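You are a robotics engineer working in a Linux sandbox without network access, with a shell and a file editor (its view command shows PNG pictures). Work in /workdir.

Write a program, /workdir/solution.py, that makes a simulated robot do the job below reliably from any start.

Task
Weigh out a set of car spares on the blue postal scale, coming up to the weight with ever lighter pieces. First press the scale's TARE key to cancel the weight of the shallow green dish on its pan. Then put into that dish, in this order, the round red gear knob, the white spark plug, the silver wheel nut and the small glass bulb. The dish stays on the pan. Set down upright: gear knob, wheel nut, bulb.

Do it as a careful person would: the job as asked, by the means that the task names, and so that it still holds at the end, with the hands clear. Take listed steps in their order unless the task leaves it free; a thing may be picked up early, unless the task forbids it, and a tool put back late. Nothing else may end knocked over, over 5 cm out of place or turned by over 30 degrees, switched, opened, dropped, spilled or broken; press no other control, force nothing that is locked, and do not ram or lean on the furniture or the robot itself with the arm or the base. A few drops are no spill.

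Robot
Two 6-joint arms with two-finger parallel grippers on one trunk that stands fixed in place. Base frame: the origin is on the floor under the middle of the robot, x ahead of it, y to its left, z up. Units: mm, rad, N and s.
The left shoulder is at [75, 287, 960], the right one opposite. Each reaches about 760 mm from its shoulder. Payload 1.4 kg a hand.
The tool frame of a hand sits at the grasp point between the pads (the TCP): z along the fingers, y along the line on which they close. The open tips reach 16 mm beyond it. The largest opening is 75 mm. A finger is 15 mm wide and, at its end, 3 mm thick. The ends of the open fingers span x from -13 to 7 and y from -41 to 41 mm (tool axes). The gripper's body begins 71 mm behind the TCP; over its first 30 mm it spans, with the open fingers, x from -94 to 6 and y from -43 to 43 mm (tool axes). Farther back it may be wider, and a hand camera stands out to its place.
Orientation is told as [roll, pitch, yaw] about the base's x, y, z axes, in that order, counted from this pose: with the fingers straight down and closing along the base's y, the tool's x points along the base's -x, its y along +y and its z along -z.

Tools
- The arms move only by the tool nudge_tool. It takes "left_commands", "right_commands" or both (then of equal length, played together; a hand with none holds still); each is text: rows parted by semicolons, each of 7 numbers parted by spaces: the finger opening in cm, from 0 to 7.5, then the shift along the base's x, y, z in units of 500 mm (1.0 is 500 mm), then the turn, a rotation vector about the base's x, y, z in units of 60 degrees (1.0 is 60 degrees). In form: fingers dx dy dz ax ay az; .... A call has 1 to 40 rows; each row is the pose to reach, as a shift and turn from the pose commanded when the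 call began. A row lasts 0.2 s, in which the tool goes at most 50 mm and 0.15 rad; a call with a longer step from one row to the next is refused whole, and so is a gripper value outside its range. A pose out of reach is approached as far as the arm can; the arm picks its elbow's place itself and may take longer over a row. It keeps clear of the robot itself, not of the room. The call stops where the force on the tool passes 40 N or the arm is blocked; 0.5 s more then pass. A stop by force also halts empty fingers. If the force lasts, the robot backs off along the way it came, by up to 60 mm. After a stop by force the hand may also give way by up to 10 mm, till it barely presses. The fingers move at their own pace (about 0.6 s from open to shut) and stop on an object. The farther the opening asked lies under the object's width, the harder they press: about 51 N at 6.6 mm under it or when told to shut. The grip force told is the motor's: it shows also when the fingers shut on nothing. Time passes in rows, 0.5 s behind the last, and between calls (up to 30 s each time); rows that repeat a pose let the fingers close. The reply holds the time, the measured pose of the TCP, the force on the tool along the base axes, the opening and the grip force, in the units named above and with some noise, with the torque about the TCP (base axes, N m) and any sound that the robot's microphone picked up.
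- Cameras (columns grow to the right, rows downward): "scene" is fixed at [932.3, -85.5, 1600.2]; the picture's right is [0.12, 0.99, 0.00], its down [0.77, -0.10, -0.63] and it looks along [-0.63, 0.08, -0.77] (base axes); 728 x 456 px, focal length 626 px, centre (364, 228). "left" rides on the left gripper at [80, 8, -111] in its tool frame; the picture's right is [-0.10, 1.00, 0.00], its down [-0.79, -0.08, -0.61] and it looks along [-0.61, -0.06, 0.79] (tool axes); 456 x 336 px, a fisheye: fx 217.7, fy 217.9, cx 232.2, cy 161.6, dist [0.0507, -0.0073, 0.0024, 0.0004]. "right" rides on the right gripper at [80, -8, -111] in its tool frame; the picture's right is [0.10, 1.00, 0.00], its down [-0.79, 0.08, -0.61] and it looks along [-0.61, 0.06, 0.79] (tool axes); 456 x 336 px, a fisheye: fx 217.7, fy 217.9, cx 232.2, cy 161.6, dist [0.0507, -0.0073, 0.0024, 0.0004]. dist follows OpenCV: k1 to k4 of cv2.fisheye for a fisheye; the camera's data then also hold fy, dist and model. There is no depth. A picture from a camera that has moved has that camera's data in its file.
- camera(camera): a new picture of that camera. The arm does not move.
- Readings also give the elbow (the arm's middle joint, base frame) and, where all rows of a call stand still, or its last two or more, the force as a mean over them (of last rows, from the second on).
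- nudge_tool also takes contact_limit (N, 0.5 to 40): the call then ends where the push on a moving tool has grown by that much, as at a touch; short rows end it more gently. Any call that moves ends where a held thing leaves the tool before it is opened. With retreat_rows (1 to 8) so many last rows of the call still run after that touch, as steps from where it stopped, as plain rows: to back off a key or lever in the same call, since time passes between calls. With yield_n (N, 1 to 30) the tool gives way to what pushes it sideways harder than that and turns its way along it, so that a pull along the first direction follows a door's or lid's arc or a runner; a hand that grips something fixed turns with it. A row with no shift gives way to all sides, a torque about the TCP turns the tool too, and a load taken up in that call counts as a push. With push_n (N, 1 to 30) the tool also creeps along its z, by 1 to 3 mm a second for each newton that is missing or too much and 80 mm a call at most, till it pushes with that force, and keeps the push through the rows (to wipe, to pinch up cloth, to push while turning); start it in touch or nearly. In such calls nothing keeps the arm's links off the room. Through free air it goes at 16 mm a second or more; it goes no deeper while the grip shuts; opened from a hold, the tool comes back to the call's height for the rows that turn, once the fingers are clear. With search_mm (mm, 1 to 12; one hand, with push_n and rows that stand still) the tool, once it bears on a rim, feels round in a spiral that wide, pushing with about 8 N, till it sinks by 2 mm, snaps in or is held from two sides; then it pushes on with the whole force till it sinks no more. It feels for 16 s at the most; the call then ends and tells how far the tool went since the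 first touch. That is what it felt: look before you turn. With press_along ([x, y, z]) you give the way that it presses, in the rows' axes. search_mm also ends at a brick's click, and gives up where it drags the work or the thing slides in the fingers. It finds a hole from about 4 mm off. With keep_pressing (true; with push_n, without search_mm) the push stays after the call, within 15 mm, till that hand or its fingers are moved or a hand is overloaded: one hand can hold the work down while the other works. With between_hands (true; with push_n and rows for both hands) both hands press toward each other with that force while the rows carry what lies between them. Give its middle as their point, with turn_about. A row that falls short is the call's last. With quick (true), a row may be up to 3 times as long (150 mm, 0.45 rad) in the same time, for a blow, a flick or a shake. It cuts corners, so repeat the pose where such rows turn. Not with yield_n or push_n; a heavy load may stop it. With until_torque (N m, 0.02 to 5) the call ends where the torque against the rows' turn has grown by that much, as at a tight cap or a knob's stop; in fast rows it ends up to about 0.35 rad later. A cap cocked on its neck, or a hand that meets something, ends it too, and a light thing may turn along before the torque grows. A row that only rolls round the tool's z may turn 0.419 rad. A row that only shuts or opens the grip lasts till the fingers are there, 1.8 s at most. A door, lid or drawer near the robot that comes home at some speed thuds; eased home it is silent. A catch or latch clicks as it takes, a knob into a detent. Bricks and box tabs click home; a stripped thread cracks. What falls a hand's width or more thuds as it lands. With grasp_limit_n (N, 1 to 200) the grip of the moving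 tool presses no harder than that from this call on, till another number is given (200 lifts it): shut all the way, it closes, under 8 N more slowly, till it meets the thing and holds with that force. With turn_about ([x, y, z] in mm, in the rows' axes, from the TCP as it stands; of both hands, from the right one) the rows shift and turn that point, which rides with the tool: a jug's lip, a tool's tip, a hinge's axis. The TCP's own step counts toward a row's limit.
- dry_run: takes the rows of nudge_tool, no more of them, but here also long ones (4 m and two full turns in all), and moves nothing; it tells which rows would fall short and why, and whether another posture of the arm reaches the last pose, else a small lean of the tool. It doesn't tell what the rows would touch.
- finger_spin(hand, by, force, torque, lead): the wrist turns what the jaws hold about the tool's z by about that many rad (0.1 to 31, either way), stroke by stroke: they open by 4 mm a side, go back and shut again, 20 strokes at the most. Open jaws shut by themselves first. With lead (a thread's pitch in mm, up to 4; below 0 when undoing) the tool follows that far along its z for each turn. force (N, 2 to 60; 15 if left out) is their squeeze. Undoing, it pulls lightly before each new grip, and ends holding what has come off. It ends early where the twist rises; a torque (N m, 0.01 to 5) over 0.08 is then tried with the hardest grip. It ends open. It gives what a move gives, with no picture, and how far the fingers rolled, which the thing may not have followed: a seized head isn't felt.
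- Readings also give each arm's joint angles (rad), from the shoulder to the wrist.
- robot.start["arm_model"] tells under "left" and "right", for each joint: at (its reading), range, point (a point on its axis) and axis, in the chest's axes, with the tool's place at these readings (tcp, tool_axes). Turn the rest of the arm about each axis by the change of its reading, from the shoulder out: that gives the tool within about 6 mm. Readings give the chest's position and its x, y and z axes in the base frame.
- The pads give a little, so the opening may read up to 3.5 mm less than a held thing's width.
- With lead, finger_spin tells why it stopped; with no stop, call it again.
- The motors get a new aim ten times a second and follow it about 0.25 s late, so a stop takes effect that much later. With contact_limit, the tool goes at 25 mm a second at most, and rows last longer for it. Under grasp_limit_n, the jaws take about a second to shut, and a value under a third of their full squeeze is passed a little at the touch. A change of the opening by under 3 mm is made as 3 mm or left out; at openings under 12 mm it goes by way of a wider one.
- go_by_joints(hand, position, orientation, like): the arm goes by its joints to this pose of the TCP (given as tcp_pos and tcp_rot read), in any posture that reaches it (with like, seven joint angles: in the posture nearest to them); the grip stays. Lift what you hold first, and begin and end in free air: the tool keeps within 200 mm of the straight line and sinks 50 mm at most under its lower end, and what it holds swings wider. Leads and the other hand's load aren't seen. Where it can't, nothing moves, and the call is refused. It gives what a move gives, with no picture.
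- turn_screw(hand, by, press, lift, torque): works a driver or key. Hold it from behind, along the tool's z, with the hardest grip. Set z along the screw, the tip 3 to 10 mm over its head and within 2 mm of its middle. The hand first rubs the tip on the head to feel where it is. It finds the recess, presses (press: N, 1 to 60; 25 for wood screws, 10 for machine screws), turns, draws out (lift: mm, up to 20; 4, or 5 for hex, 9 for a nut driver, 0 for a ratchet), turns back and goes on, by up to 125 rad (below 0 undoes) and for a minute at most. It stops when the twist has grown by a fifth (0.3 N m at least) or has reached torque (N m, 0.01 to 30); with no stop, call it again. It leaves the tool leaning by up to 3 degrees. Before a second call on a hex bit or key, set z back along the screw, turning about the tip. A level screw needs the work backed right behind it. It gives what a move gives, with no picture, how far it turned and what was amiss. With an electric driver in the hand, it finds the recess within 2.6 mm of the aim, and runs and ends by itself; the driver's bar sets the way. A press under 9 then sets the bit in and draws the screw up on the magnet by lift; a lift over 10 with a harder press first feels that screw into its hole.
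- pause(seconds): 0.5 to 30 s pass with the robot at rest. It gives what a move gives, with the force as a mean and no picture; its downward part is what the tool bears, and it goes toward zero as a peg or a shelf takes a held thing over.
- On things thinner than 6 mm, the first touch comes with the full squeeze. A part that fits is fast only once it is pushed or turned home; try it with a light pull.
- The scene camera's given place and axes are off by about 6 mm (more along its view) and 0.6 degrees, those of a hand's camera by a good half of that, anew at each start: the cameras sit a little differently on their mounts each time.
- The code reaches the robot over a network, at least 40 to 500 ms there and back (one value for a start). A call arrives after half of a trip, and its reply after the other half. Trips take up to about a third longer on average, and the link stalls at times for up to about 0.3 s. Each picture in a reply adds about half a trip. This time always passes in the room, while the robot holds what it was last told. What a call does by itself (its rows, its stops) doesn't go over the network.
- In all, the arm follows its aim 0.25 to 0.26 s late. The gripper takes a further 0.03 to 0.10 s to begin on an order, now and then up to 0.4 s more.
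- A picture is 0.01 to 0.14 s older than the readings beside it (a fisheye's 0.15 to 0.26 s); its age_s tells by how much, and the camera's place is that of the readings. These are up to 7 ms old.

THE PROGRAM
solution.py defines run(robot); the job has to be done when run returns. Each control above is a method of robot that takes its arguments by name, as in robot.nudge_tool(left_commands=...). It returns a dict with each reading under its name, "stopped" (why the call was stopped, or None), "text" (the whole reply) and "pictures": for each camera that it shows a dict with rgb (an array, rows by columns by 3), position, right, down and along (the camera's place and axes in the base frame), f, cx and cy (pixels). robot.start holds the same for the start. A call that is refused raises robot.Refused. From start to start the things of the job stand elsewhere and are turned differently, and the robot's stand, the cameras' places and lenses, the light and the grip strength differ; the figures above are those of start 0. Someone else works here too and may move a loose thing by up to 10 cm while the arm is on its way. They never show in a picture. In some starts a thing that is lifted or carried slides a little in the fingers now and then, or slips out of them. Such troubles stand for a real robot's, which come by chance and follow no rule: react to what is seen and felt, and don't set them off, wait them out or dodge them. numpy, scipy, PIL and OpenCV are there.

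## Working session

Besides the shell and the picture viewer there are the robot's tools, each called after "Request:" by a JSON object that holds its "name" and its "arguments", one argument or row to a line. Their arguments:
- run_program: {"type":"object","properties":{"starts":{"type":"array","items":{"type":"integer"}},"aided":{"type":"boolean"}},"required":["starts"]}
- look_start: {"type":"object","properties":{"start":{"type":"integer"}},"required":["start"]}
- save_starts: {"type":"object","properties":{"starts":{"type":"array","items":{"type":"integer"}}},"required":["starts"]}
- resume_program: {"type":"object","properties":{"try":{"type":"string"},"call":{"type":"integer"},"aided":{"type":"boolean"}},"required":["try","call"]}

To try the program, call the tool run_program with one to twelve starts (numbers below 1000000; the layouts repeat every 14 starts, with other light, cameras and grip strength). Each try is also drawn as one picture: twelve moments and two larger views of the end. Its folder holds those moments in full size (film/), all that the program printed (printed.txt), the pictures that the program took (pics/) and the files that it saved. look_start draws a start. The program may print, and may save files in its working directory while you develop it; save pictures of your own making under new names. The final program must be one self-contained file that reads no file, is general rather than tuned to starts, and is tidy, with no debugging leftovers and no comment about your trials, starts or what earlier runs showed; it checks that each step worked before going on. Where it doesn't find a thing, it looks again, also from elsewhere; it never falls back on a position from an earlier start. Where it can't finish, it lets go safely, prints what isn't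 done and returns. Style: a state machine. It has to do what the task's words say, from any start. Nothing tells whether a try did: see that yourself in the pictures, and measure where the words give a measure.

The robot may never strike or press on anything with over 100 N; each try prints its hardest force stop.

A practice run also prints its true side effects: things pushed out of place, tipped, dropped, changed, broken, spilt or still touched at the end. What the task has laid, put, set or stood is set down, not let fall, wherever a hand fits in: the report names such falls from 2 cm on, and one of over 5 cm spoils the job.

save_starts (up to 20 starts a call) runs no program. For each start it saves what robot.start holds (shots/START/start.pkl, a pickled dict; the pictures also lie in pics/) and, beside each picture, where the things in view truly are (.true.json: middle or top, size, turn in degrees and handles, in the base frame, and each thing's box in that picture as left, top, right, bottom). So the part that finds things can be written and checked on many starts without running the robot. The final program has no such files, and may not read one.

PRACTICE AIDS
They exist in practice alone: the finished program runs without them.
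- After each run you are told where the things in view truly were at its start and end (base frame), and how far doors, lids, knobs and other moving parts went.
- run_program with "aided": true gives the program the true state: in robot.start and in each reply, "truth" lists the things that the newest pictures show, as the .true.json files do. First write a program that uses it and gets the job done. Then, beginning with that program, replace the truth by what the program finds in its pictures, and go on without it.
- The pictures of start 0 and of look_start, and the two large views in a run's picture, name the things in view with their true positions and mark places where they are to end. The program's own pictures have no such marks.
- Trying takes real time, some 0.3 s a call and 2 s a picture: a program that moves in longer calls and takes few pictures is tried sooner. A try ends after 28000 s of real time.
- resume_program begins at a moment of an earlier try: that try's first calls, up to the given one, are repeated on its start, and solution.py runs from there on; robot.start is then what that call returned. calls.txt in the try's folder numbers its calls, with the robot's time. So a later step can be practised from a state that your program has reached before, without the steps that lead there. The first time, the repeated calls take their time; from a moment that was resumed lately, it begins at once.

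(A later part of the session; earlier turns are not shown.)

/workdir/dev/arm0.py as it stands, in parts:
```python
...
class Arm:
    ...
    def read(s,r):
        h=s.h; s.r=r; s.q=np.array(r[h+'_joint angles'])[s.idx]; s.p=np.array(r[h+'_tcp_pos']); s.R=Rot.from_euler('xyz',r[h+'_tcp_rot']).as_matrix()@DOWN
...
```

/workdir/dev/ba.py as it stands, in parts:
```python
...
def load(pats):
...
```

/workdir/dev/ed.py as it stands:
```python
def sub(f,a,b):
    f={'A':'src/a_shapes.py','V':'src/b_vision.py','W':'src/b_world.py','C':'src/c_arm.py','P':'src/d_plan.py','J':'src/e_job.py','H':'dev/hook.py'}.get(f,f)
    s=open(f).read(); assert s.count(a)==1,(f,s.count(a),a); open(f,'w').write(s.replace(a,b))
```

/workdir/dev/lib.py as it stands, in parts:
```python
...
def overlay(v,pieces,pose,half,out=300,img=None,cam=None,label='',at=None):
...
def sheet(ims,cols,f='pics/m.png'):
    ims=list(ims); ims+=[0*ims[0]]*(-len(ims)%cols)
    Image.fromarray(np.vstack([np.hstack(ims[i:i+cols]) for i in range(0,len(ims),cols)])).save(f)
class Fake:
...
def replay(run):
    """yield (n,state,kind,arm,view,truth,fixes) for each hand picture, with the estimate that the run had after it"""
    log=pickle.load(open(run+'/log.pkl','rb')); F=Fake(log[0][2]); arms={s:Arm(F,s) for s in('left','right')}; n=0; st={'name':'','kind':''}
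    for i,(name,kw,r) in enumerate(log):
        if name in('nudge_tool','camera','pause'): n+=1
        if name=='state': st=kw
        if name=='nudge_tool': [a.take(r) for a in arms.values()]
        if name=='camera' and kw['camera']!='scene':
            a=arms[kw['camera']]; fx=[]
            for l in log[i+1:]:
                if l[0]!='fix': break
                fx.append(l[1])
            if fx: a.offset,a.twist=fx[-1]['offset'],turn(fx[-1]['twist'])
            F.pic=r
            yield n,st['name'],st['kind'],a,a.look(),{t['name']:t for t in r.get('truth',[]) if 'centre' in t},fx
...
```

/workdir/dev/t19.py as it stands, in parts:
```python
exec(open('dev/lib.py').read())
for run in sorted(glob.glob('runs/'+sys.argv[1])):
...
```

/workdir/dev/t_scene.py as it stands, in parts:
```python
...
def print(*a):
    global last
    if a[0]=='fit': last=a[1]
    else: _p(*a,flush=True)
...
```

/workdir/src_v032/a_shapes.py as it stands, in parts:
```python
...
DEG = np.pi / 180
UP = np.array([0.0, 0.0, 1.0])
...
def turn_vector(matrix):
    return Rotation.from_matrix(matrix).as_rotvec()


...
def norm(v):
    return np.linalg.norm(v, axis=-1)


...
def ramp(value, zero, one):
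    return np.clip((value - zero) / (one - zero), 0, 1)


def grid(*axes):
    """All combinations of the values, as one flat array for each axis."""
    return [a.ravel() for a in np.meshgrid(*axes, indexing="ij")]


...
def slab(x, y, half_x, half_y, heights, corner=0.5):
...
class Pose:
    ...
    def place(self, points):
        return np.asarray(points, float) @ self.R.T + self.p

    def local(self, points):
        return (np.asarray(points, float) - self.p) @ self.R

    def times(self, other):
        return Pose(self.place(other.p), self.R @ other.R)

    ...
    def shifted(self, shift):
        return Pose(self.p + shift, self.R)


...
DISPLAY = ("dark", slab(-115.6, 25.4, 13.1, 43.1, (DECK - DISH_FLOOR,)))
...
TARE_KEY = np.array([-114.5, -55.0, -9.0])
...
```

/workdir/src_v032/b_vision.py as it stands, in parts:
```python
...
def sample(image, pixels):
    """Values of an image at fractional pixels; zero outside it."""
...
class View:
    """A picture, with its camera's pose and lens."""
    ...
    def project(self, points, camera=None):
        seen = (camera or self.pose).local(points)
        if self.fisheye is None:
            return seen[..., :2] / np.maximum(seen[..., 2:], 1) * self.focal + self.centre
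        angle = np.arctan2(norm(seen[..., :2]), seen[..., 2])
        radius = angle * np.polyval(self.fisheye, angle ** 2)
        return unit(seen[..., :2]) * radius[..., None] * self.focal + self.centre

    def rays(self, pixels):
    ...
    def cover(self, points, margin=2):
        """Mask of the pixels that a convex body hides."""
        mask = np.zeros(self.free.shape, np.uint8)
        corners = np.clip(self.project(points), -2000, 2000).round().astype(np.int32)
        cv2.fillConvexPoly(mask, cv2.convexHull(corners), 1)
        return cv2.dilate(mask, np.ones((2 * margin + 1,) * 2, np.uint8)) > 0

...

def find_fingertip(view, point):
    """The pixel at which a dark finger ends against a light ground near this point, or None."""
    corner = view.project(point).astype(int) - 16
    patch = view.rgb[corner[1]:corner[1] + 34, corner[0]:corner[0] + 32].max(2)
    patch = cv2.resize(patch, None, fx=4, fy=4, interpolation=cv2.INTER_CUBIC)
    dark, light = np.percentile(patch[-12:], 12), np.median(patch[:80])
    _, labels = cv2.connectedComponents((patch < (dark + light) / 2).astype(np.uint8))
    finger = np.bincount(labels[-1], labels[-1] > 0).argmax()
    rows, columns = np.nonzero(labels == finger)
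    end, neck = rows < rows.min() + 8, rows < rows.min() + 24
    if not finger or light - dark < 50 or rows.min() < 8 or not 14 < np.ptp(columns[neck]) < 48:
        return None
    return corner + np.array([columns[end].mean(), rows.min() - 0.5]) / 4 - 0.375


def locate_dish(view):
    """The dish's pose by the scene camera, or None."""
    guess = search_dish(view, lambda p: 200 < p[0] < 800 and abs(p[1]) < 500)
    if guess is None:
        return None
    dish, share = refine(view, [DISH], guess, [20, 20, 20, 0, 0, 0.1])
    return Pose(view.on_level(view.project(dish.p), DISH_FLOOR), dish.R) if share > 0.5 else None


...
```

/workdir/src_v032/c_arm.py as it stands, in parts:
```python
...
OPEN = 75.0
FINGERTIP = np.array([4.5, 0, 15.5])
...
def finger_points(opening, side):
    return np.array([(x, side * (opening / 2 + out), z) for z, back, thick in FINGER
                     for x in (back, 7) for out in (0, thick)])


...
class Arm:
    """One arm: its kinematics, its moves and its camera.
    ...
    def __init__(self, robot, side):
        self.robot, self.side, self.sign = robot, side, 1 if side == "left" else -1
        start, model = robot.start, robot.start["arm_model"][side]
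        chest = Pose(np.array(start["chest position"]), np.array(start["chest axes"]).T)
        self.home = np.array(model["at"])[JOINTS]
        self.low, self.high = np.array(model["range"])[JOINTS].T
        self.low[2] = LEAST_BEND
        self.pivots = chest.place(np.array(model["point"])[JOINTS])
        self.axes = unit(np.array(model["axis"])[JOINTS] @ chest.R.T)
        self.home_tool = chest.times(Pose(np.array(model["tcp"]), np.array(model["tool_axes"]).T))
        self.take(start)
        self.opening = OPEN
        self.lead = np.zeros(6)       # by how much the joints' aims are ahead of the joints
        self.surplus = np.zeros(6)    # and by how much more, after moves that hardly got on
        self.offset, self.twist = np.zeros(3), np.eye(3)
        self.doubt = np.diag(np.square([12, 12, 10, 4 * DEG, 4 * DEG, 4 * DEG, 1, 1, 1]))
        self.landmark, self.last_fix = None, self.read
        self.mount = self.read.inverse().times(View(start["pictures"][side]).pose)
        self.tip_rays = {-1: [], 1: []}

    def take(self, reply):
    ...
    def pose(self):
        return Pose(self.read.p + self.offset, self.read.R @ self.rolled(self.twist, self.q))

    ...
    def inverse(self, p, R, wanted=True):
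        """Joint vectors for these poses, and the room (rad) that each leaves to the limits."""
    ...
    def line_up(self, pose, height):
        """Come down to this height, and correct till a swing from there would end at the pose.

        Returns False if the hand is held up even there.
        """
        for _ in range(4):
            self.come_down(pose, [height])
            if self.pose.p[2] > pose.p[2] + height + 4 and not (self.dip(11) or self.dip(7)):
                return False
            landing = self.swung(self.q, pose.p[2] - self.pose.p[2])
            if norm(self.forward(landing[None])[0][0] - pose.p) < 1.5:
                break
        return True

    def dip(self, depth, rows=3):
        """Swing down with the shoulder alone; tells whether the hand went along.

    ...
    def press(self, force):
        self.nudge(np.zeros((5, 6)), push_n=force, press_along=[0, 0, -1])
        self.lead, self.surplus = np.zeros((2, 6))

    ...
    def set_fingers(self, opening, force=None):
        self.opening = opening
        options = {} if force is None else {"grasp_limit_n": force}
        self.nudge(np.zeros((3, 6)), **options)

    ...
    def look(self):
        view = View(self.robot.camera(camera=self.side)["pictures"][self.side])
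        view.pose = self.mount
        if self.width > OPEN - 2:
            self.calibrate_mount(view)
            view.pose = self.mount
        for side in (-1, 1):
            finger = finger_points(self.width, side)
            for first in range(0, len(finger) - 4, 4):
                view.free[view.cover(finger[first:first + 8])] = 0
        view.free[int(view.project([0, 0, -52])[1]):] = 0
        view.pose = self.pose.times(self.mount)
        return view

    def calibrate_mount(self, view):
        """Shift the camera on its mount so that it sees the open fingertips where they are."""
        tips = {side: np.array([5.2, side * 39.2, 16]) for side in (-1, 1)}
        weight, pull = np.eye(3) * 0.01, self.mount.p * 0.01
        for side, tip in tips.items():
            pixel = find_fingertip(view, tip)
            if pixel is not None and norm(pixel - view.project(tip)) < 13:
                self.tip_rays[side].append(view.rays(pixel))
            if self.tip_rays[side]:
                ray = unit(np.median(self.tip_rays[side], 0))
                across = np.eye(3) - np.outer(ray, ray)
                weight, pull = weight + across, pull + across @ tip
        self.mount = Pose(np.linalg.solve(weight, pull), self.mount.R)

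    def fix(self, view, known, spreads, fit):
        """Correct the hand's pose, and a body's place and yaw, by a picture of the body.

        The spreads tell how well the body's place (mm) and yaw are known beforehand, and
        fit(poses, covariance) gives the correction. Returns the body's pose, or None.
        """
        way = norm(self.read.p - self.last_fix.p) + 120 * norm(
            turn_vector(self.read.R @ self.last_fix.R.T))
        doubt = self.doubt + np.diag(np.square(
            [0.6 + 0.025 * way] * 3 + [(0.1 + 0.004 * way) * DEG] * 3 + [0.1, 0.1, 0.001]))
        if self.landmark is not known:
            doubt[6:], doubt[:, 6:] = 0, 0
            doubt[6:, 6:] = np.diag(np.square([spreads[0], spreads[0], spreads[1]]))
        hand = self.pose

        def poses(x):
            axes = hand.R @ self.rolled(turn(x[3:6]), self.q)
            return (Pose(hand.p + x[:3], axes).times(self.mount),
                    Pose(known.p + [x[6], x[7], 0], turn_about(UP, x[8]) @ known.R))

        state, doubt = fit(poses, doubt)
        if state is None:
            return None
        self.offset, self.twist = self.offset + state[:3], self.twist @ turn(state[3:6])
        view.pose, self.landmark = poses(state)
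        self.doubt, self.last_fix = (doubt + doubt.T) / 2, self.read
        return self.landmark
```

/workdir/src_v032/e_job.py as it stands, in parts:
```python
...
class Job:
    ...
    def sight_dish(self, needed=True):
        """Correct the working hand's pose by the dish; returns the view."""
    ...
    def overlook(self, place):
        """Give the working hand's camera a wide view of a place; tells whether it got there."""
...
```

```bash
cd /workdir && cat > dev/t20.py <<'E'
exec(open('dev/lib.py').read())
ims=[]
for s in (59,58,62,65,60):
    run=glob.glob(f'runs/032*start{s}')[0]
    for n,st,kn,a,v,T,fx in replay(run):
        if st=='tare' and a.width<5:
            dish=Pose(*fx[-1]['pose']); key=Pose(dish.place(TARE_KEY),dish.R)
            half,out=55,330
            im=overlay(v,None,key,half,out,label=f'{s} {n}'); c=v.project(key.p); z=out/(2*half)
            tip=a.pose.place(FINGERTIP)
            pts=np.vstack([key.place(slab(0,0,9,13,(0,))),tip-np.arange(0,16,3)[:,None]*UP,a.pose.place(finger_points(0,1)[:4]),a.pose.place(finger_points(0,-1)[:4]),dish.place(DISPLAY[1])])
            for x,y in (v.project(pts)-c)*z+out/2:
                if 0<x<out and 0<y<out: im[int(y)-1:int(y)+2,int(x)-1:int(x)+2]=(0,255,0)
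            ims.append(im); print(s,dish.local(tip)-TARE_KEY,a.mount.p,a.offset,turn_vector(a.twist)/DEG); break
sheet(ims,5)
E
python3 dev/t20.py
```

```text
59 [-1.2  1.3 11.4] [  74.5  -13.1 -111.4] [ -9.6 -13.7  -1.6] [0.8 0.3 2.1]
58 [-2.7 -0.7  3. ] [  81.4   -8.3 -110. ] [-15.5  -3.1  -8.2] [ 3.8  3.2 -2.3]
62 [-1.7  0.2 17.6] [  78.2   13.5 -110. ] [-5.2  5.7 -7.2] [-0.6  0.5  2.4]
65 [-1.3  0.6 15.1] [  81.2   -8.2 -110. ] [ 13.4 -18.    5.8] [-0.3  0.2 -1.3]
60 [ 1.  -0.2 18. ] [  81.3   -8.4 -109.9] [ -6.8 -12.6   3.8] [-2.1 -1.  -1. ]
```

View /workdir/pics/m.png

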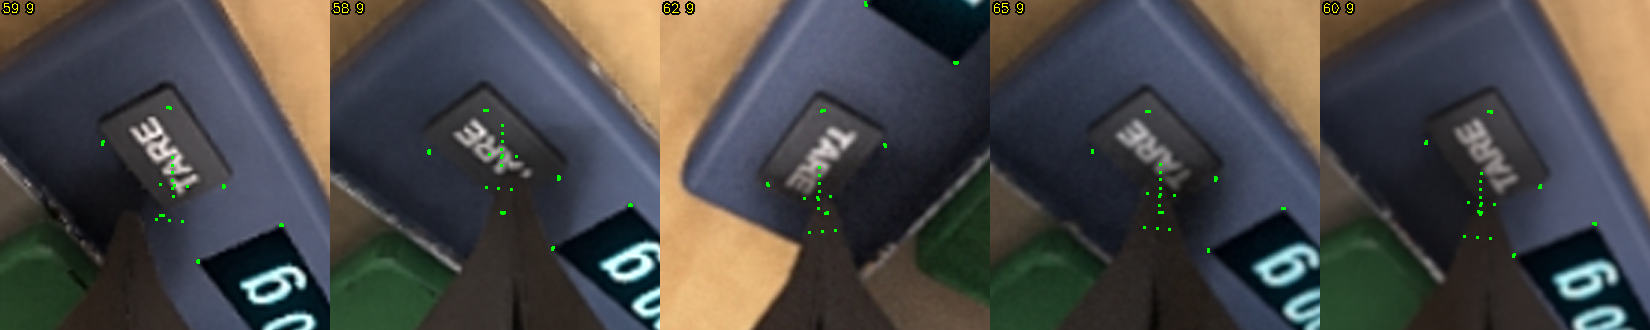

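```bash
cd /workdir && cat > dev/t21.py <<'E'
exec(open('dev/lib.py').read())
_f=find_fingertip
for run in sorted(glob.glob('runs/'+sys.argv[1])):
    rec={'left':[], 'right':[]}; cur=[]
    def find_fingertip(view,point):
        px=_f(view,point); cur.append((np.sign(point[1]),px)); return px
    log=pickle.load(open(run+'/log.pkl','rb')); F=Fake(log[0][2]); given={s:Arm(F,s).mount for s in rec}; last={}
    for n,st,kn,a,v,T,fx in replay(run):
        for sd,px in cur:
            if px is not None: rec[a.side].append([sd,*(px-v.project(np.array([5.2,sd*39.2,16]),given[a.side]))])
        cur.clear(); last[a.side]=a
    for s,a in last.items():
        R=np.array(rec[s]).reshape(-1,3)
        print(run[-7:],s[0],'given',given[s].p,'now',a.mount.p,*[f'{(R[:,0]==sd).sum()}/{len(a.tip_rays[sd])} {np.median(R[R[:,0]==sd,1:],0) if (R[:,0]==sd).any() else None}' for sd in(-1,1)])
E
python3 dev/t21.py '032*'
```

```text
start49 r given [  81.2   -8.1 -110.1] now [  85.    -6.4 -112.1] 6/6 [-1.4  2.8] 1/1 [-4.3  3. ]
start49 l given [  80.1    6.6 -112.4] now [  80.6    6.8 -112.4] 1/1 [-0.   0.4] 1/1 [-0.3  0.9]
start57 r given [  80.9   -8.3 -110.1] now [  83.7   -6.5 -114.8] 6/6 [-0.8 -0.2] 4/3 [-4.9 -0.3]
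start57 l given [  80.1    7.1 -112.3] now [  81.8    7.7 -111. ] 1/1 [-0.6  3. ] 2/2 [-0.5  3.2]
start58 r given [  81.4   -8.3 -110. ] now [  78.3   -9.9 -102.7] 4/4 [-0.1  1.6] 2/2 [5.7 2.4]
start58 l given [  80.     6.7 -112.1] now [  74.7   11.4 -107.1] 2/2 [-9.9 -2.3] 2/2 [-4.8 -2.5]
start59 r given [  81.2   -8.1 -109.7] now [  74.5  -13.1 -111.4] 4/0 [-6.3 -2.8] 3/1 [-5.5 -3.7]
start59 l given [  80.2    6.8 -112.2] now [  79.4    6.3 -109.6] 3/3 [-0.3  0.9] 2/2 [1.7 0.7]
start60 r given [  81.3   -8.4 -109.9] now [  79.3   -9.1 -112.6] 6/6 [ 1.7 -4.4] 4/4 [ 0.8 -4.5]
start60 l given [  80.1    6.6 -112.3] now [  81.6    8.2 -111.8] 1/0 [13.8 -7.4] 1/1 [-2.2  2.4]
start61 r given [  81.2   -8.4 -109.8] now [  81.8   -9.8 -112.3] 5/5 [ 2.8 -1.2] 4/4 [ 0.8 -0.9]
start61 l given [  80.2    6.7 -112.1] now [  84.3   13.5 -114.4] 1/1 [-6.9  3.5] 2/2 [-10.4   4.7]
start62 l given [  79.8    6.5 -112.1] now [  75.5   11.7 -105.7] 2/2 [-10.7   0.4] 2/2 [-5.3 -0.7]
start62 r given [  81.6   -7.9 -109.6] now [  78.2   -5.7 -108.2] 5/4 [-3.8 -3.9] 4/4 [-1.5 -3. ]
start63 r given [  81.1   -8.3 -109.9] now [  73.5   -7.4 -105.1] 11/11 [-3.4 -6.8] 4/4 [ 3.  -5.6]
start63 l given [  80.2    6.7 -112.2] now [  82.7    6.5 -112.6] 1/1 [1.3 2.8] 2/2 [-0.   2.7]
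start64 l given [  79.9    6.8 -112.5] now [  71.4    5.7 -104.7] 4/2 [-8.2 -9.8] 5/5 [ 4.9 -4.8]
start64 r given [  81.4   -7.9 -109.9] now [  80.    -5.8 -109.2] 5/5 [-3.4 -1.7] 4/3 [-2.1 -1.1]
start65 r given [  81.2   -8.2 -110. ] now [  80.    -6.6 -115.8] 4/4 [-0.5 -6.1] 3/3 [-3.4 -5.8]
start65 l given [  80.1    6.6 -112.6] now [  79.9    6.4 -110.9] 2/2 [-0.3  1.4] 3/3 [0.8 0.5]
start66 r given [  81.3   -7.8 -109.9] now [  80.5   -7.8 -108.6] 4/4 [-0.6 -0.1] 3/3 [0.5 0. ]
start66 l given [  80.     6.8 -112.3] now [  83.7    8.9 -114.5] 1/1 [-0.8  3.3] 2/2 [-4.   2.9]
start67 r given [  81.6   -8.2 -109.5] now [  74.2   -7.6 -107.1] 5/5 [-2.1 -7.9] 3/3 [ 2.6 -7.4]
start67 l given [  80.     7.1 -112.4] now [  78.2    6.7 -113.2] 2/2 [ 0.1 -2.6] 2/2 [ 0.4 -3.3]
```

```bash
cd /workdir && cat > /tmp/e1.py <<'E'
exec(open('dev/ed.py').read())
sub('V','''def find_fingertip(view, point):
    """The pixel at which a dark finger ends against a light ground near this point, or None."""
    corner = view.project(point).astype(int) - 16
    patch = view.rgb[corner[1]:corner[1] + 34, corner[0]:corner[0] + 32].max(2)
    patch = cv2.resize(patch, None, fx=4, fy=4, interpolation=cv2.INTER_CUBIC)
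''','''def find_fingertip(view, point, fingers):
    """The pixel near this point at which one or two dark fingers end against the ground, or None."""
    corner = view.project(point).astype(int) - (8 + 8 * fingers, 16)
    patch = view.rgb[corner[1]:corner[1] + 34, corner[0]:corner[0] + 16 + 16 * fingers]
    patch = cv2.resize(2 * patch.max(2) - patch.min(2), None, None, 4, 4, cv2.INTER_CUBIC)
''')
sub('V','''    if not finger or light - dark < 50 or rows.min() < 8 or not 14 < np.ptp(columns[neck]) < 48:
        return None
''','''    breadth = np.ptp(columns[neck]) / fingers
    if not finger or light - dark < 50 or rows.min() < 8 or not 14 < breadth < 48:
        return None
''')
s=open('src/c_arm.py').read()
a=s.index('    def calibrate_mount'); b=s.index('    def fix(')
s=s[:a]+'''    def calibrate_mount(self, view):
        """Shift the camera on its mount to where it best agrees with all views of the fingertips."""
        for y, fingers in [(0, 2)] if self.width < 2 else [(-39.2, 1), (39.2, 1)]:
            tip = np.array([5.2, y, 16])
            if (pixel := find_fingertip(view, tip, fingers)) is not None:
                misses = norm(np.cross(tip - self.seats, view.rays(pixel)))
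                self.misfits += np.minimum(misses / 0.8, 1.5 + fingers) ** 2
        self.mount = Pose(self.seats[self.misfits.argmin()], self.mount.R)

'''+s[b:]
open('src/c_arm.py','w').write(s)
sub('C','''        if self.width > OPEN - 2:
''','''        if not 2 <= self.width <= OPEN - 2:
''')
sub('C','''        self.tip_rays = {-1: [], 1: []}
''','''        self.seats = self.mount.p + np.transpose(grid(*[np.arange(-12, 12.1, 0.5)] * 3))
        self.misfits = (norm(self.seats - self.mount.p) / 4.5) ** 2
''')
E
python3 /tmp/e1.py; cat > dev/t21.py <<'E'
exec(open('dev/lib.py').read())
out=[]
for run in sorted(sum((glob.glob('runs/'+p) for p in sys.argv[1:]),[])):
    log=pickle.load(open(run+'/log.pkl','rb')); F=Fake(log[0][2]); given={s:Arm(F,s).mount for s in('left','right')}; w={'left':75,'right':75}; n=0
    for name,kw,r in log:
        if name in('nudge_tool','camera','pause'): n+=1
        if name=='nudge_tool': w={s:r[s+'_gripper_width'] for s in w}
        for s in w:
            if (name=='start' or name=='camera' and kw['camera']==s) and not 2<w[s]<73:
                out.append((run[5:],s,n,w[s],r['pictures'][s],(given[s].p,given[s].R)))
pickle.dump(out,open('cache_tips.pkl','wb')); print(len(out))
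E
python3 dev/t21.py '032*' '031*' '024*'; cat > dev/t22.py <<'E'
exec(open('dev/lib.py').read())
from collections import defaultdict
colour_maps=lambda rgb:{}
R=defaultdict(lambda:defaultdict(list))
for run,s,n,w,pic,m in pickle.load(open('cache_tips.pkl','rb')):
    v=View(pic); v.pose=Pose(*m)
    for y,f in [(0,2)] if w<2 else [(-39.2,1),(39.2,1)]:
        t=np.array([5.2,y,16]); px=find_fingertip(v,t,f)
        if px is not None: R[run,s][y].append((n,px-v.project(t),v,t))
bad=[];tot=0;D=[];st=0
for k,d in R.items():
    med={y:np.median([o[1] for o in L],0) for y,L in d.items()}
    if -39.2 in med and 39.2 in med and 0 in med:
        mid=(med[-39.2]+med[39.2])/2; D+=[o[1]-mid for o in d[0]]; med[0]=mid
    for y,L in d.items():
        for n,e,v,t in L:
            tot+=1; st+=n==0
            if norm(e-med[y])>2.5:
                im=overlay(v,None,Pose(t,np.eye(3)),24,120,label=f'{k[0][-3:]}{k[1][0]} {n}'); x,yy=(e*2.5+60).astype(int); im[max(yy-1,0):yy+2,max(x-1,0):x+2]=(0,255,0); bad.append(im)
D=np.array(D); print(tot,'start',st,'bad',len(bad),'shut',len(D),np.median(D,0),np.percentile(abs(D-np.median(D,0)),68,0))
sheet(bad[:48],12)
E
python3 dev/t22.py
```

```text
642
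771 start 95 bad 43 shut 8 [-0.5 -0.4] [0.3 0.4]
```

View /workdir/pics/m.png

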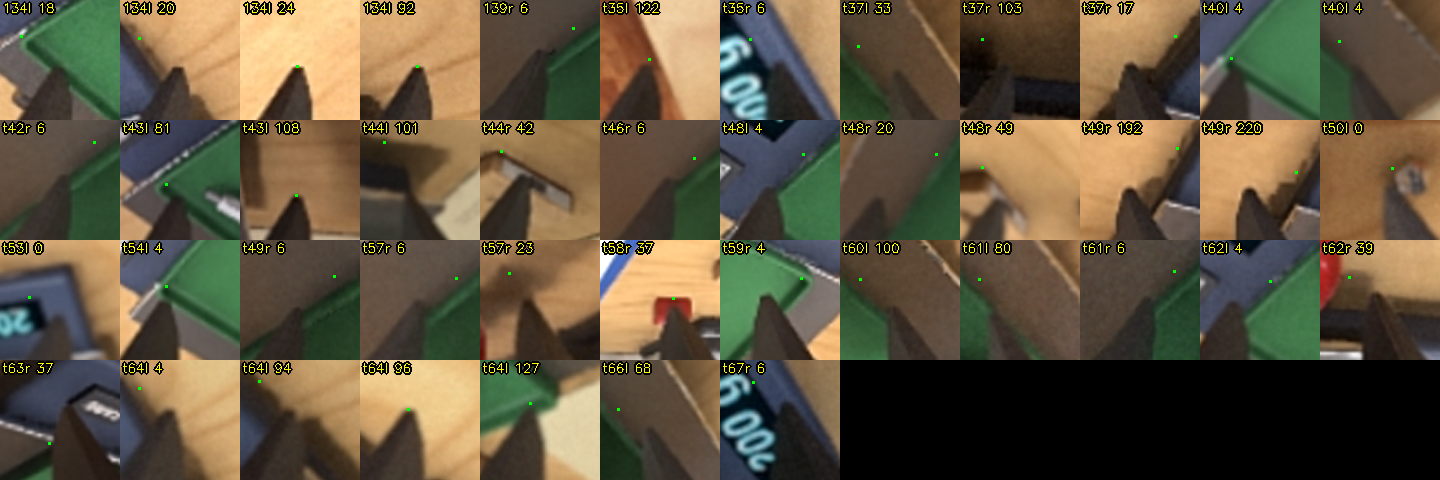

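```bash
cd /workdir && cat > /tmp/e1.py <<'E'
exec(open('dev/ed.py').read())
s=open('src/b_vision.py').read()
a=s.index('def find_fingertip'); b=s.index('def locate_dish')
s=s[:a]+'''def find_fingertip(view, tip, fingers):
    """The pixel at which the dark fingers, a convex point set, end near this tip, or None."""
    corner = view.project(tip).round().astype(int) - (24, 18)
    window = np.s_[corner[1]:corner[1] + 44, corner[0]:corner[0] + 48]
    vivid = 2 * view.rgb[window].max(2) - view.rgb[window].min(2)
    patch = cv2.resize(vivid, None, fx=4, fy=4, interpolation=cv2.INTER_CUBIC)
    dark, light = np.percentile(patch[-12:], 12), np.median(patch[:80])
    _, labels = cv2.connectedComponents((patch < (dark + light) / 2).astype(np.uint8))
    shape = labels == np.bincount(labels[-1], labels[-1] > 0).argmax()
    rows, columns = np.nonzero(shape)
    end = np.array([columns[rows < rows.min() + 8].mean(), rows.min() - 0.5]) / 4 - 0.375
    near_end = np.transpose(grid(np.arange(-12, 13), np.arange(13)))
    seen = sample(np.float32(shape), 4 * (end + near_end) + 1.5)
    model = sample(np.float32(view.cover(fingers, 0)), view.project(tip) + near_end)
    overlap = np.minimum(seen, model).sum() / np.maximum(seen, model).sum()
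    global _ov; _ov=overlap,light-dark
    return corner + end if light - dark > 30 and rows.min() > 4 and overlap > 0.0 else None


'''+s[b:]
open('src/b_vision.py','w').write(s)
s=open('src/c_arm.py').read()
a=s.index('    def calibrate_mount'); b=s.index('    def fix(')
s=s[:a]+'''    def calibrate_mount(self, view):
        """Shift the camera on its mount to where it agrees best with all views of the fingertips."""
        for sides in [(-1, 1)] if self.width < 2 else [(-1,), (1,)]:
            tip = np.array([5.2, 39.2 * np.mean(sides), 16])
            fingers = np.vstack([finger_points(self.width, side)[:16] for side in sides])
            if (pixel := find_fingertip(view, tip, fingers)) is not None:
                misses = norm(np.cross(tip - self.seats, view.rays(pixel)))
                self.misfits += np.minimum(misses / 0.8, 1.5 + len(sides)) ** 2
        self.mount = Pose(self.seats[self.misfits.argmin()], self.mount.R)

'''+s[b:]
open('src/c_arm.py','w').write(s)
E
python3 /tmp/e1.py; cat > dev/t22.py <<'E'
exec(open('dev/lib.py').read())
from collections import defaultdict
colour_maps=lambda rgb:{}
np.set_printoptions(precision=2)
R=defaultdict(lambda:defaultdict(list))
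for run,s,n,w,pic,m in pickle.load(open('cache_tips.pkl','rb')):
    v=View(pic); v.pose=Pose(*m)
    for sides in [(-1, 1)] if w < 2 else [(-1,), (1,)]:
        y=39.2*np.mean(sides); t=np.array([5.2,y,16]); F=np.vstack([finger_points(w, side)[:16] for side in sides]); px=find_fingertip(v,t,F)
        if px is not None: R[run,s][y].append((n,px-v.project(t),v,t,_ov,F))
bad=[];D=[];O=defaultdict(list); shut=[]
def draw(k,n,e,v,t,ov,F):
    im=overlay(v,None,Pose(t,np.eye(3)),24,120,label=f'{k[0][-2:]}{k[1][0]}{n} {ov[0]:.2f} {ov[1]:.0f}')
    for x,yy in ((v.project(F)-v.project(t)+e)*2.5+60).astype(int): im[max(yy-1,0):yy+1,max(x-1,0):x+1]=(0,255,0)
    return im
for k,d in R.items():
    med={y:np.median([o[1] for o in sorted(L,key=lambda o:-o[4][0]-o[4][1]/1000)[:3]],0) for y,L in d.items()}
    if -39.2 in med and 39.2 in med and 0 in med:
        mid=(med[-39.2]+med[39.2])/2; D+=[o[1]-mid for o in d[0]]; med[0]=mid
    for y,L in d.items():
        for o in L:
            b=norm(o[1]-med[y])>2.5; O[y==0,b].append(o[4][0])
            if b: bad.append((o[4][0],draw(k,*o)))
            elif y==0: shut.append(draw(k,*o))
D=np.array(D); print('shut',len(D),np.median(D,0),np.percentile(abs(D-np.median(D,0)),68,0))
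for k,o in O.items(): print(k,len(o),np.percentile(o,[0,5,20,50,80,95,100]))
sheet([b[1] for b in sorted(bad,key=lambda b:-b[0])[:12]]+shut[:12],12)
E
python3 dev/t22.py
```

```text
shut 12 [-0.24 -0.97] [3.48 5.41]
(np.False_, np.True_) 216 [0.06 0.14 0.27 0.41 0.58 0.71 0.8 ]
(np.False_, np.False_) 730 [0.27 0.59 0.65 0.69 0.73 0.76 0.87]
(np.True_, np.True_) 4 [0.17 0.21 0.34 0.46 0.51 0.56 0.57]
(np.True_, np.False_) 8 [0.55 0.56 0.57 0.57 0.59 0.6  0.6 ]
```

View /workdir/pics/m.png

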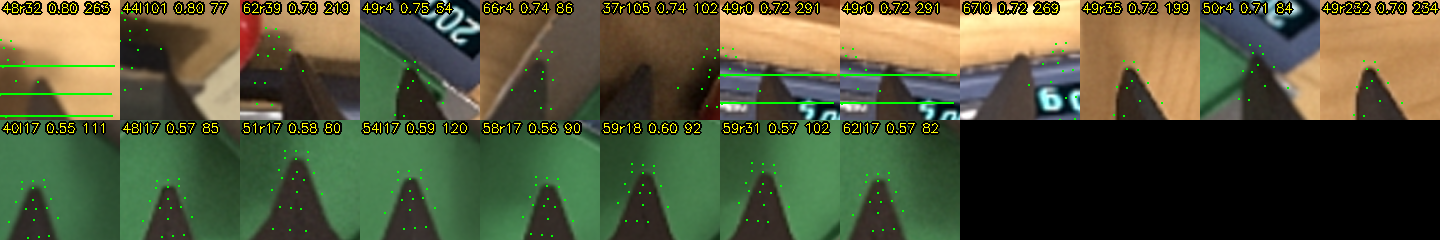

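```bash
cd /workdir && for o in '8:20' '12:20' '4:20' '16:20'; do echo $o; sed "s/F=np.vstack(\[finger_points(w, side)\[:16\] for side in sides\])/F=np.vstack([t]+[finger_points(w, side)[$o] for side in sides])/" dev/t22.py > /tmp/t.py; python3 /tmp/t.py; done
```

```text
8:20
shut 12 [-0.24 -0.94] [0.76 4.27]
(np.False_, np.True_) 217 [0.02 0.07 0.18 0.4  0.56 0.69 0.85]
(np.False_, np.False_) 729 [0.14 0.52 0.57 0.61 0.66 0.69 0.84]
(np.True_, np.True_) 4 [0.2  0.24 0.37 0.52 0.6  0.67 0.69]
(np.True_, np.False_) 8 [0.64 0.64 0.64 0.65 0.66 0.67 0.68]
12:20
shut 12 [-0.25 -0.94] [3.82 5.47]
(np.False_, np.True_) 209 [0.01 0.06 0.17 0.34 0.53 0.71 0.85]
(np.False_, np.False_) 737 [0.14 0.54 0.62 0.66 0.69 0.71 0.78]
(np.True_, np.True_) 4 [0.27 0.3  0.38 0.47 0.57 0.68 0.72]
(np.True_, np.False_) 8 [0.77 0.77 0.78 0.79 0.79 0.81 0.82]
4:20
shut 12 [-0.25 -0.94] [3.44 5.29]
(np.False_, np.True_) 215 [0.04 0.1  0.23 0.41 0.56 0.72 0.84]
(np.False_, np.False_) 731 [0.21 0.58 0.64 0.68 0.71 0.75 0.84]
(np.True_, np.True_) 4 [0.17 0.22 0.35 0.48 0.54 0.6  0.62]
(np.True_, np.False_) 8 [0.56 0.57 0.59 0.59 0.6  0.61 0.62]
16:20
shut 12 [-0.25 -0.94] [3.82 5.47]
(np.False_, np.True_) 209 [0.   0.06 0.17 0.32 0.53 0.68 0.81]
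(np.False_, np.False_) 737 [0.13 0.53 0.61 0.65 0.68 0.7  0.76]
(np.True_, np.True_) 4 [0.3  0.32 0.37 0.43 0.54 0.65 0.69]
(np.True_, np.False_) 8 [0.79 0.79 0.8  0.82 0.82 0.82 0.82]
```

View /workdir/pics/m.png

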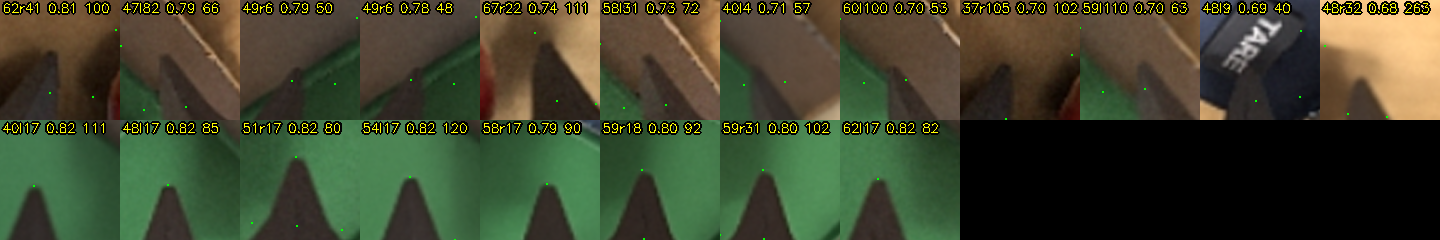

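```bash
cd /workdir && cat > /tmp/e1.py <<'E'
exec(open('dev/ed.py').read())
s=open('src/b_vision.py').read()
a=s.index('def find_fingertip'); b=s.index('def locate_dish')
s=s[:a]+'''def find_fingertip(view, point):
    """The pixel at which a dark finger ends against a plain ground near this point, or None."""
    corner = view.project(point).astype(int) - 20
    patch = view.rgb[corner[1]:corner[1] + 42, corner[0]:corner[0] + 40]
    patch = cv2.resize(2 * patch.max(2) - patch.min(2), None, None, 4, 4, cv2.INTER_CUBIC)
    dark, light = np.percentile(patch[-12:], 12), np.median(patch[:80])
    shade = (light - patch) / max(light - dark, 1)
    _, labels = cv2.connectedComponents((shade > 0.5).astype(np.uint8))
    finger = labels == np.bincount(labels[-1], labels[-1] > 0).argmax()
    rows, columns = np.nonzero(finger)
    end = np.array([columns[rows < rows.min() + 8].mean(), rows.min() - 0.5])
    near = norm(np.indices(patch.shape)[::-1].transpose(1, 2, 0) - end) < 40
    global _ov; _ov=np.abs(shade - finger)[near].mean(),light-dark,finger[near].mean()
    return corner + end / 4 - 0.375 if light - dark > 50 and rows.min() > 12 else None


'''+s[b:]
open('src/b_vision.py','w').write(s)
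s=open('src/c_arm.py').read()
a=s.index('    def calibrate_mount'); b=s.index('    def fix(')
s=s[:a]+'''    def calibrate_mount(self, view):
        """Shift the camera on its mount to where it agrees best with all views of the fingertips."""
        for y, trust in [(0, 4)] if self.width < 2 else [(-39.2, 2.5), (39.2, 2.5)]:
            tip = np.array([5.2, y, 16])
            if (pixel := find_fingertip(view, tip)) is not None:
                misses = norm(np.cross(tip - self.seats, view.rays(pixel)))
                self.misfits += np.minimum(misses / 0.8, trust) ** 2
        self.mount = Pose(self.seats[self.misfits.argmin()], self.mount.R)

'''+s[b:]
open('src/c_arm.py','w').write(s)
sub('dev/t22.py','find_fingertip(v,t,F)','find_fingertip(v,t); F=t[None]')
sub('dev/t22.py','-o[4][0]-o[4][1]/1000','o[4][0]')
sub('dev/t22.py','.append(o[4][0])','.append(o[4])')
sub('dev/t22.py','np.percentile(o,[0,5,20,50,80,95,100])','*np.percentile(o,[0,5,20,50,80,95,100],0).T[::2]')
sub('dev/t22.py','key=lambda b:-b[0]','key=lambda b:b[0]')
sub('dev/t22.py','if b: bad','if b and .06<o[4][2]<.25: bad')
E
python3 /tmp/e1.py; python3 dev/t22.py
```

```text
shut 8 [-0.45 -0.47] [0.31 0.44]
(np.False_, np.True_) 194 [0.06 0.13 0.19 0.24 0.3  0.42 1.19] [0.05 0.12 0.18 0.25 0.4  0.45 0.62]
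(np.False_, np.False_) 736 [0.04 0.06 0.07 0.11 0.22 0.37 1.53] [0.15 0.2  0.21 0.22 0.24 0.26 0.44]
(np.True_, np.False_) 8 [0.07 0.08 0.15 0.23 0.24 0.24 0.24] [0.24 0.24 0.25 0.25 0.25 0.25 0.26]
```

View /workdir/pics/m.png

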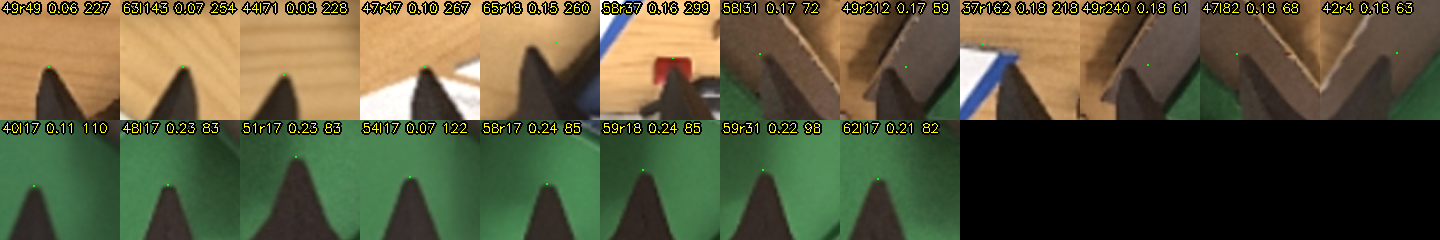

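```bash
cd /workdir && cat > /tmp/e1.py <<'E'
exec(open('dev/ed.py').read())
sub('V','shade = (light - patch) / max(light - dark, 1)','shade = ramp(patch, max(light, dark + 50), dark)')
sub('V','if light - dark > 50 and rows.min() > 12 else','if 0.19 < finger[near].mean() < 0.27 and rows.min() > 12 else')
sub('dev/t22.py',' and .06<o[4][2]<.25','')
E
python3 /tmp/e1.py; python3 dev/t22.py
```

```text
shut 9 [-0.36 -0.66] [0.51 0.52]
(np.False_, np.False_) 714 [0.03 0.04 0.05 0.07 0.12 0.2  0.44] [0.19 0.2  0.21 0.22 0.24 0.25 0.27]
(np.False_, np.True_) 62 [0.05 0.09 0.18 0.23 0.28 0.31 0.41] [0.19 0.19 0.2  0.23 0.25 0.27 0.27]
(np.True_, np.False_) 8 [0.04 0.04 0.05 0.05 0.15 0.2  0.21] [0.24 0.24 0.25 0.25 0.25 0.25 0.26]
(np.True_, np.True_) 1 [0.37 0.37 0.37 0.37 0.37 0.37 0.37] [0.25 0.25 0.25 0.25 0.25 0.25 0.25]
```

View /workdir/pics/m.png

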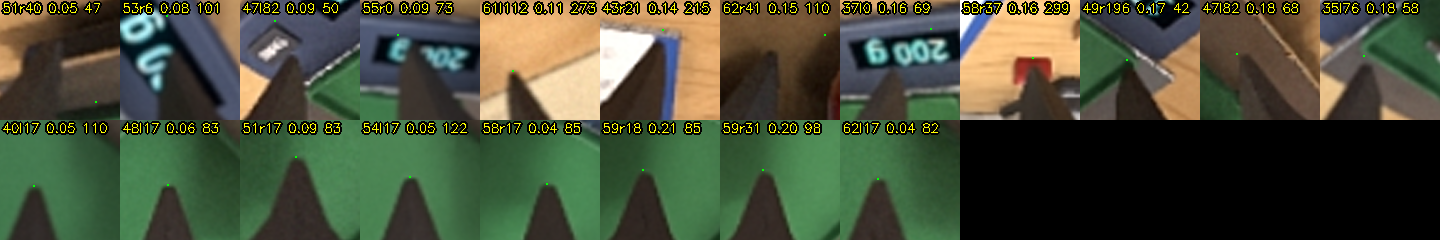

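```bash
cd /workdir && cat > /tmp/e1.py <<'E'
exec(open('dev/ed.py').read())
sub('V','np.abs(shade - finger)[near]','np.abs(ramp(shade, 0.25, 0.75) - finger)[near]')
sub('V','if 0.19 < finger','if light - dark > 50 and 0.19 < finger')
E
python3 /tmp/e1.py; python3 dev/t22.py
```

```text
shut 8 [-0.36 -0.59] [0.36 0.5 ]
(np.False_, np.False_) 697 [0.01 0.02 0.02 0.02 0.04 0.11 0.22] [0.19 0.2  0.21 0.22 0.24 0.25 0.27]
(np.False_, np.True_) 52 [0.03 0.05 0.08 0.11 0.13 0.23 0.32] [0.19 0.19 0.2  0.23 0.25 0.27 0.27]
(np.True_, np.False_) 8 [0.01 0.01 0.02 0.02 0.08 0.14 0.15] [0.24 0.24 0.25 0.25 0.25 0.25 0.26]
```

```bash
cd /workdir && cat > /tmp/e1.py <<'E'
exec(open('dev/ed.py').read())
s=open('src/b_vision.py').read()
a=s.index('def find_fingertip'); b=s.index('def locate_dish')
s=s[:a]+'''def find_fingertip(view, point, clutter):
    """The pixel at which a dark wedge ends near this point, amid no more clutter than this."""
    corner = view.project(point).astype(int) - 20
    patch = view.rgb[corner[1]:corner[1] + 42, corner[0]:corner[0] + 40]
    patch = cv2.resize(2 * patch.max(2) - patch.min(2), None, None, 4, 4, cv2.INTER_CUBIC)
    dark, light = np.percentile(patch[-12:], 12), np.median(patch[:80])
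    if light - dark < 50:
        return None
    shade = ramp(ramp(patch, light, dark), 0.25, 0.75)
    _, labels = cv2.connectedComponents((shade > 0.5).astype(np.uint8))
    finger = labels == np.bincount(labels[-1], labels[-1] > 0).argmax()
    rows, columns = np.nonzero(finger)
    end = np.array([columns[rows < rows.min() + 8].mean(), rows.min() - 0.5])
    near = norm(np.dstack(np.indices(patch.shape)[::-1]) - end) < 40
    plain = np.abs(shade - finger)[near].mean() < clutter and rows.min() > 12
    return corner + end / 4 - 0.375 if plain and 0.19 < finger[near].mean() < 0.28 else None


'''+s[b:]
open('src/b_vision.py','w').write(s)
s=open('src/c_arm.py').read()
a=s.index('    def calibrate_mount'); b=s.index('    def fix(')
s=s[:a]+'''    def calibrate_mount(self, view):
        """Shift the camera on its mount to where it agrees best with all views of the fingertips.

        Shut fingers, which are shown to it against the dish, are trusted the most.
        """
        view.pose, shut = self.mount, self.width < 2
        for y in [0] if shut else [-39.2, 39.2] if self.width > OPEN - 2 else []:
            tip = np.array([5.2, y, 16])
            if (pixel := find_fingertip(view, tip, 0.2 if shut else 0.06)) is not None:
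                misses = norm(np.cross(tip - self.seats, view.rays(pixel)))
                self.misfits += np.minimum(misses / 0.8, 4 if shut else 2.5) ** 2
        shift = self.seats[self.misfits.argmin()] - self.mount.p
        self.mount, self.offset = self.mount.shifted(shift), self.offset - self.pose.R @ shift

'''+s[b:]
open('src/c_arm.py','w').write(s)
sub('C','''        view.pose = self.mount
        if not 2 <= self.width <= OPEN - 2:
            self.calibrate_mount(view)
            view.pose = self.mount
''','''        self.calibrate_mount(view)
        view.pose = self.mount
''')
sub('C','''        self.mount = self.read.inverse().times(View(start["pictures"][side]).pose)
''','''        view = View(start["pictures"][side])
        self.mount = self.read.inverse().times(view.pose)
''')
sub('C','''        self.misfits = (norm(self.seats - self.mount.p) / 4.5) ** 2
''','''        self.misfits = (norm(self.seats - self.mount.p) / 4.5) ** 2
        self.calibrate_mount(view)
''')
sub('C','''np.zeros((5, 6)), push_n=force''','''np.zeros((2 + force // 2, 6)), push_n=force''')
sub('J','''            return False
        self.sight_dish()
        return True
''','''            return False
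        self.sight_dish()
        arm.set_fingers(0.0)
        self.overlook(self.desk.dish.p)
        self.sight_dish(needed=False)
        arm.opening = OPEN
        return True
''')
E
python3 /tmp/e1.py; ./build.sh; cat > dev/t23.py <<'E'
exec(open('dev/lib.py').read())
for run in sorted(glob.glob('runs/'+sys.argv[1])):
    H={'left':[], 'right':[]}
    for n,st,kn,a,v,T,fx in replay(run):
        if not H[a.side] or norm(H[a.side][-1][1]-a.mount.p)>1.2: H[a.side].append((n,a.mount.p))
    for s,h in H.items(): print(run[-7:],s[0],*[f'{n}:{p}' for n,p in h])
E
python3 dev/t23.py '032*'
```

```text
1954 solution.py
start49 l 76:[  80.6    7.1 -111.9] 78:[  81.1    6.6 -112.9]
start49 r 4:[  83.2   -7.1 -109.6] 49:[  84.7   -6.6 -111.6]
start57 l 78:[  81.6    7.6 -110.3]
start57 r 4:[  81.9   -7.3 -112.1] 44:[  82.9   -6.8 -113.6]
start58 l 31:[  75.5   11.2 -108.1]
start58 r 4:[  78.9   -9.8 -103.5]
start59 l 110:[  80.7    5.8 -111.7] 112:[  79.7    6.3 -109.7]
start59 r 4:[  81.2   -4.6 -111.7] 18:[  79.7   -3.6 -109.7]
start60 l 100:[  80.1    6.6 -112.3] 102:[  81.6    8.1 -111.8]
start60 r 4:[  79.3   -8.9 -111.9]
start61 l 80:[  80.2    6.7 -112.1] 112:[  83.2   13.7 -112.1]
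start61 r 4:[  79.7   -8.9 -110.8] 17:[  81.2   -9.4 -111.8]
start62 l 4:[  79.8    9.5 -113.6] 6:[  75.8   11.5 -106.1]
start62 r 20:[  79.1   -5.4 -109.6] 22:[  78.6   -5.9 -108.6]
start63 l 109:[  81.7    6.7 -111.2]
start63 r 4:[  74.1   -7.3 -105.9]
start64 l 4:[  76.9    3.3 -113.5] 96:[  72.4    5.8 -105. ]
start64 r 8:[  79.9   -5.9 -108.9]
start65 l 73:[  80.1    6.1 -112.1] 107:[  79.6    6.6 -110.6]
start65 r 4:[  77.7   -7.7 -111.5] 21:[  79.7   -6.7 -115. ]
start66 l 68:[  80.     6.8 -112.3] 70:[  81.5    9.8 -111.3] 101:[  83.5    8.8 -114.3]
start66 r 4:[  81.3   -7.3 -109.9] 22:[  80.8   -7.8 -108.9]
start67 l 74:[  78.     6.6 -113.4]
start67 r 4:[  77.1   -6.2 -112. ] 17:[  74.6   -7.7 -107.5]
```

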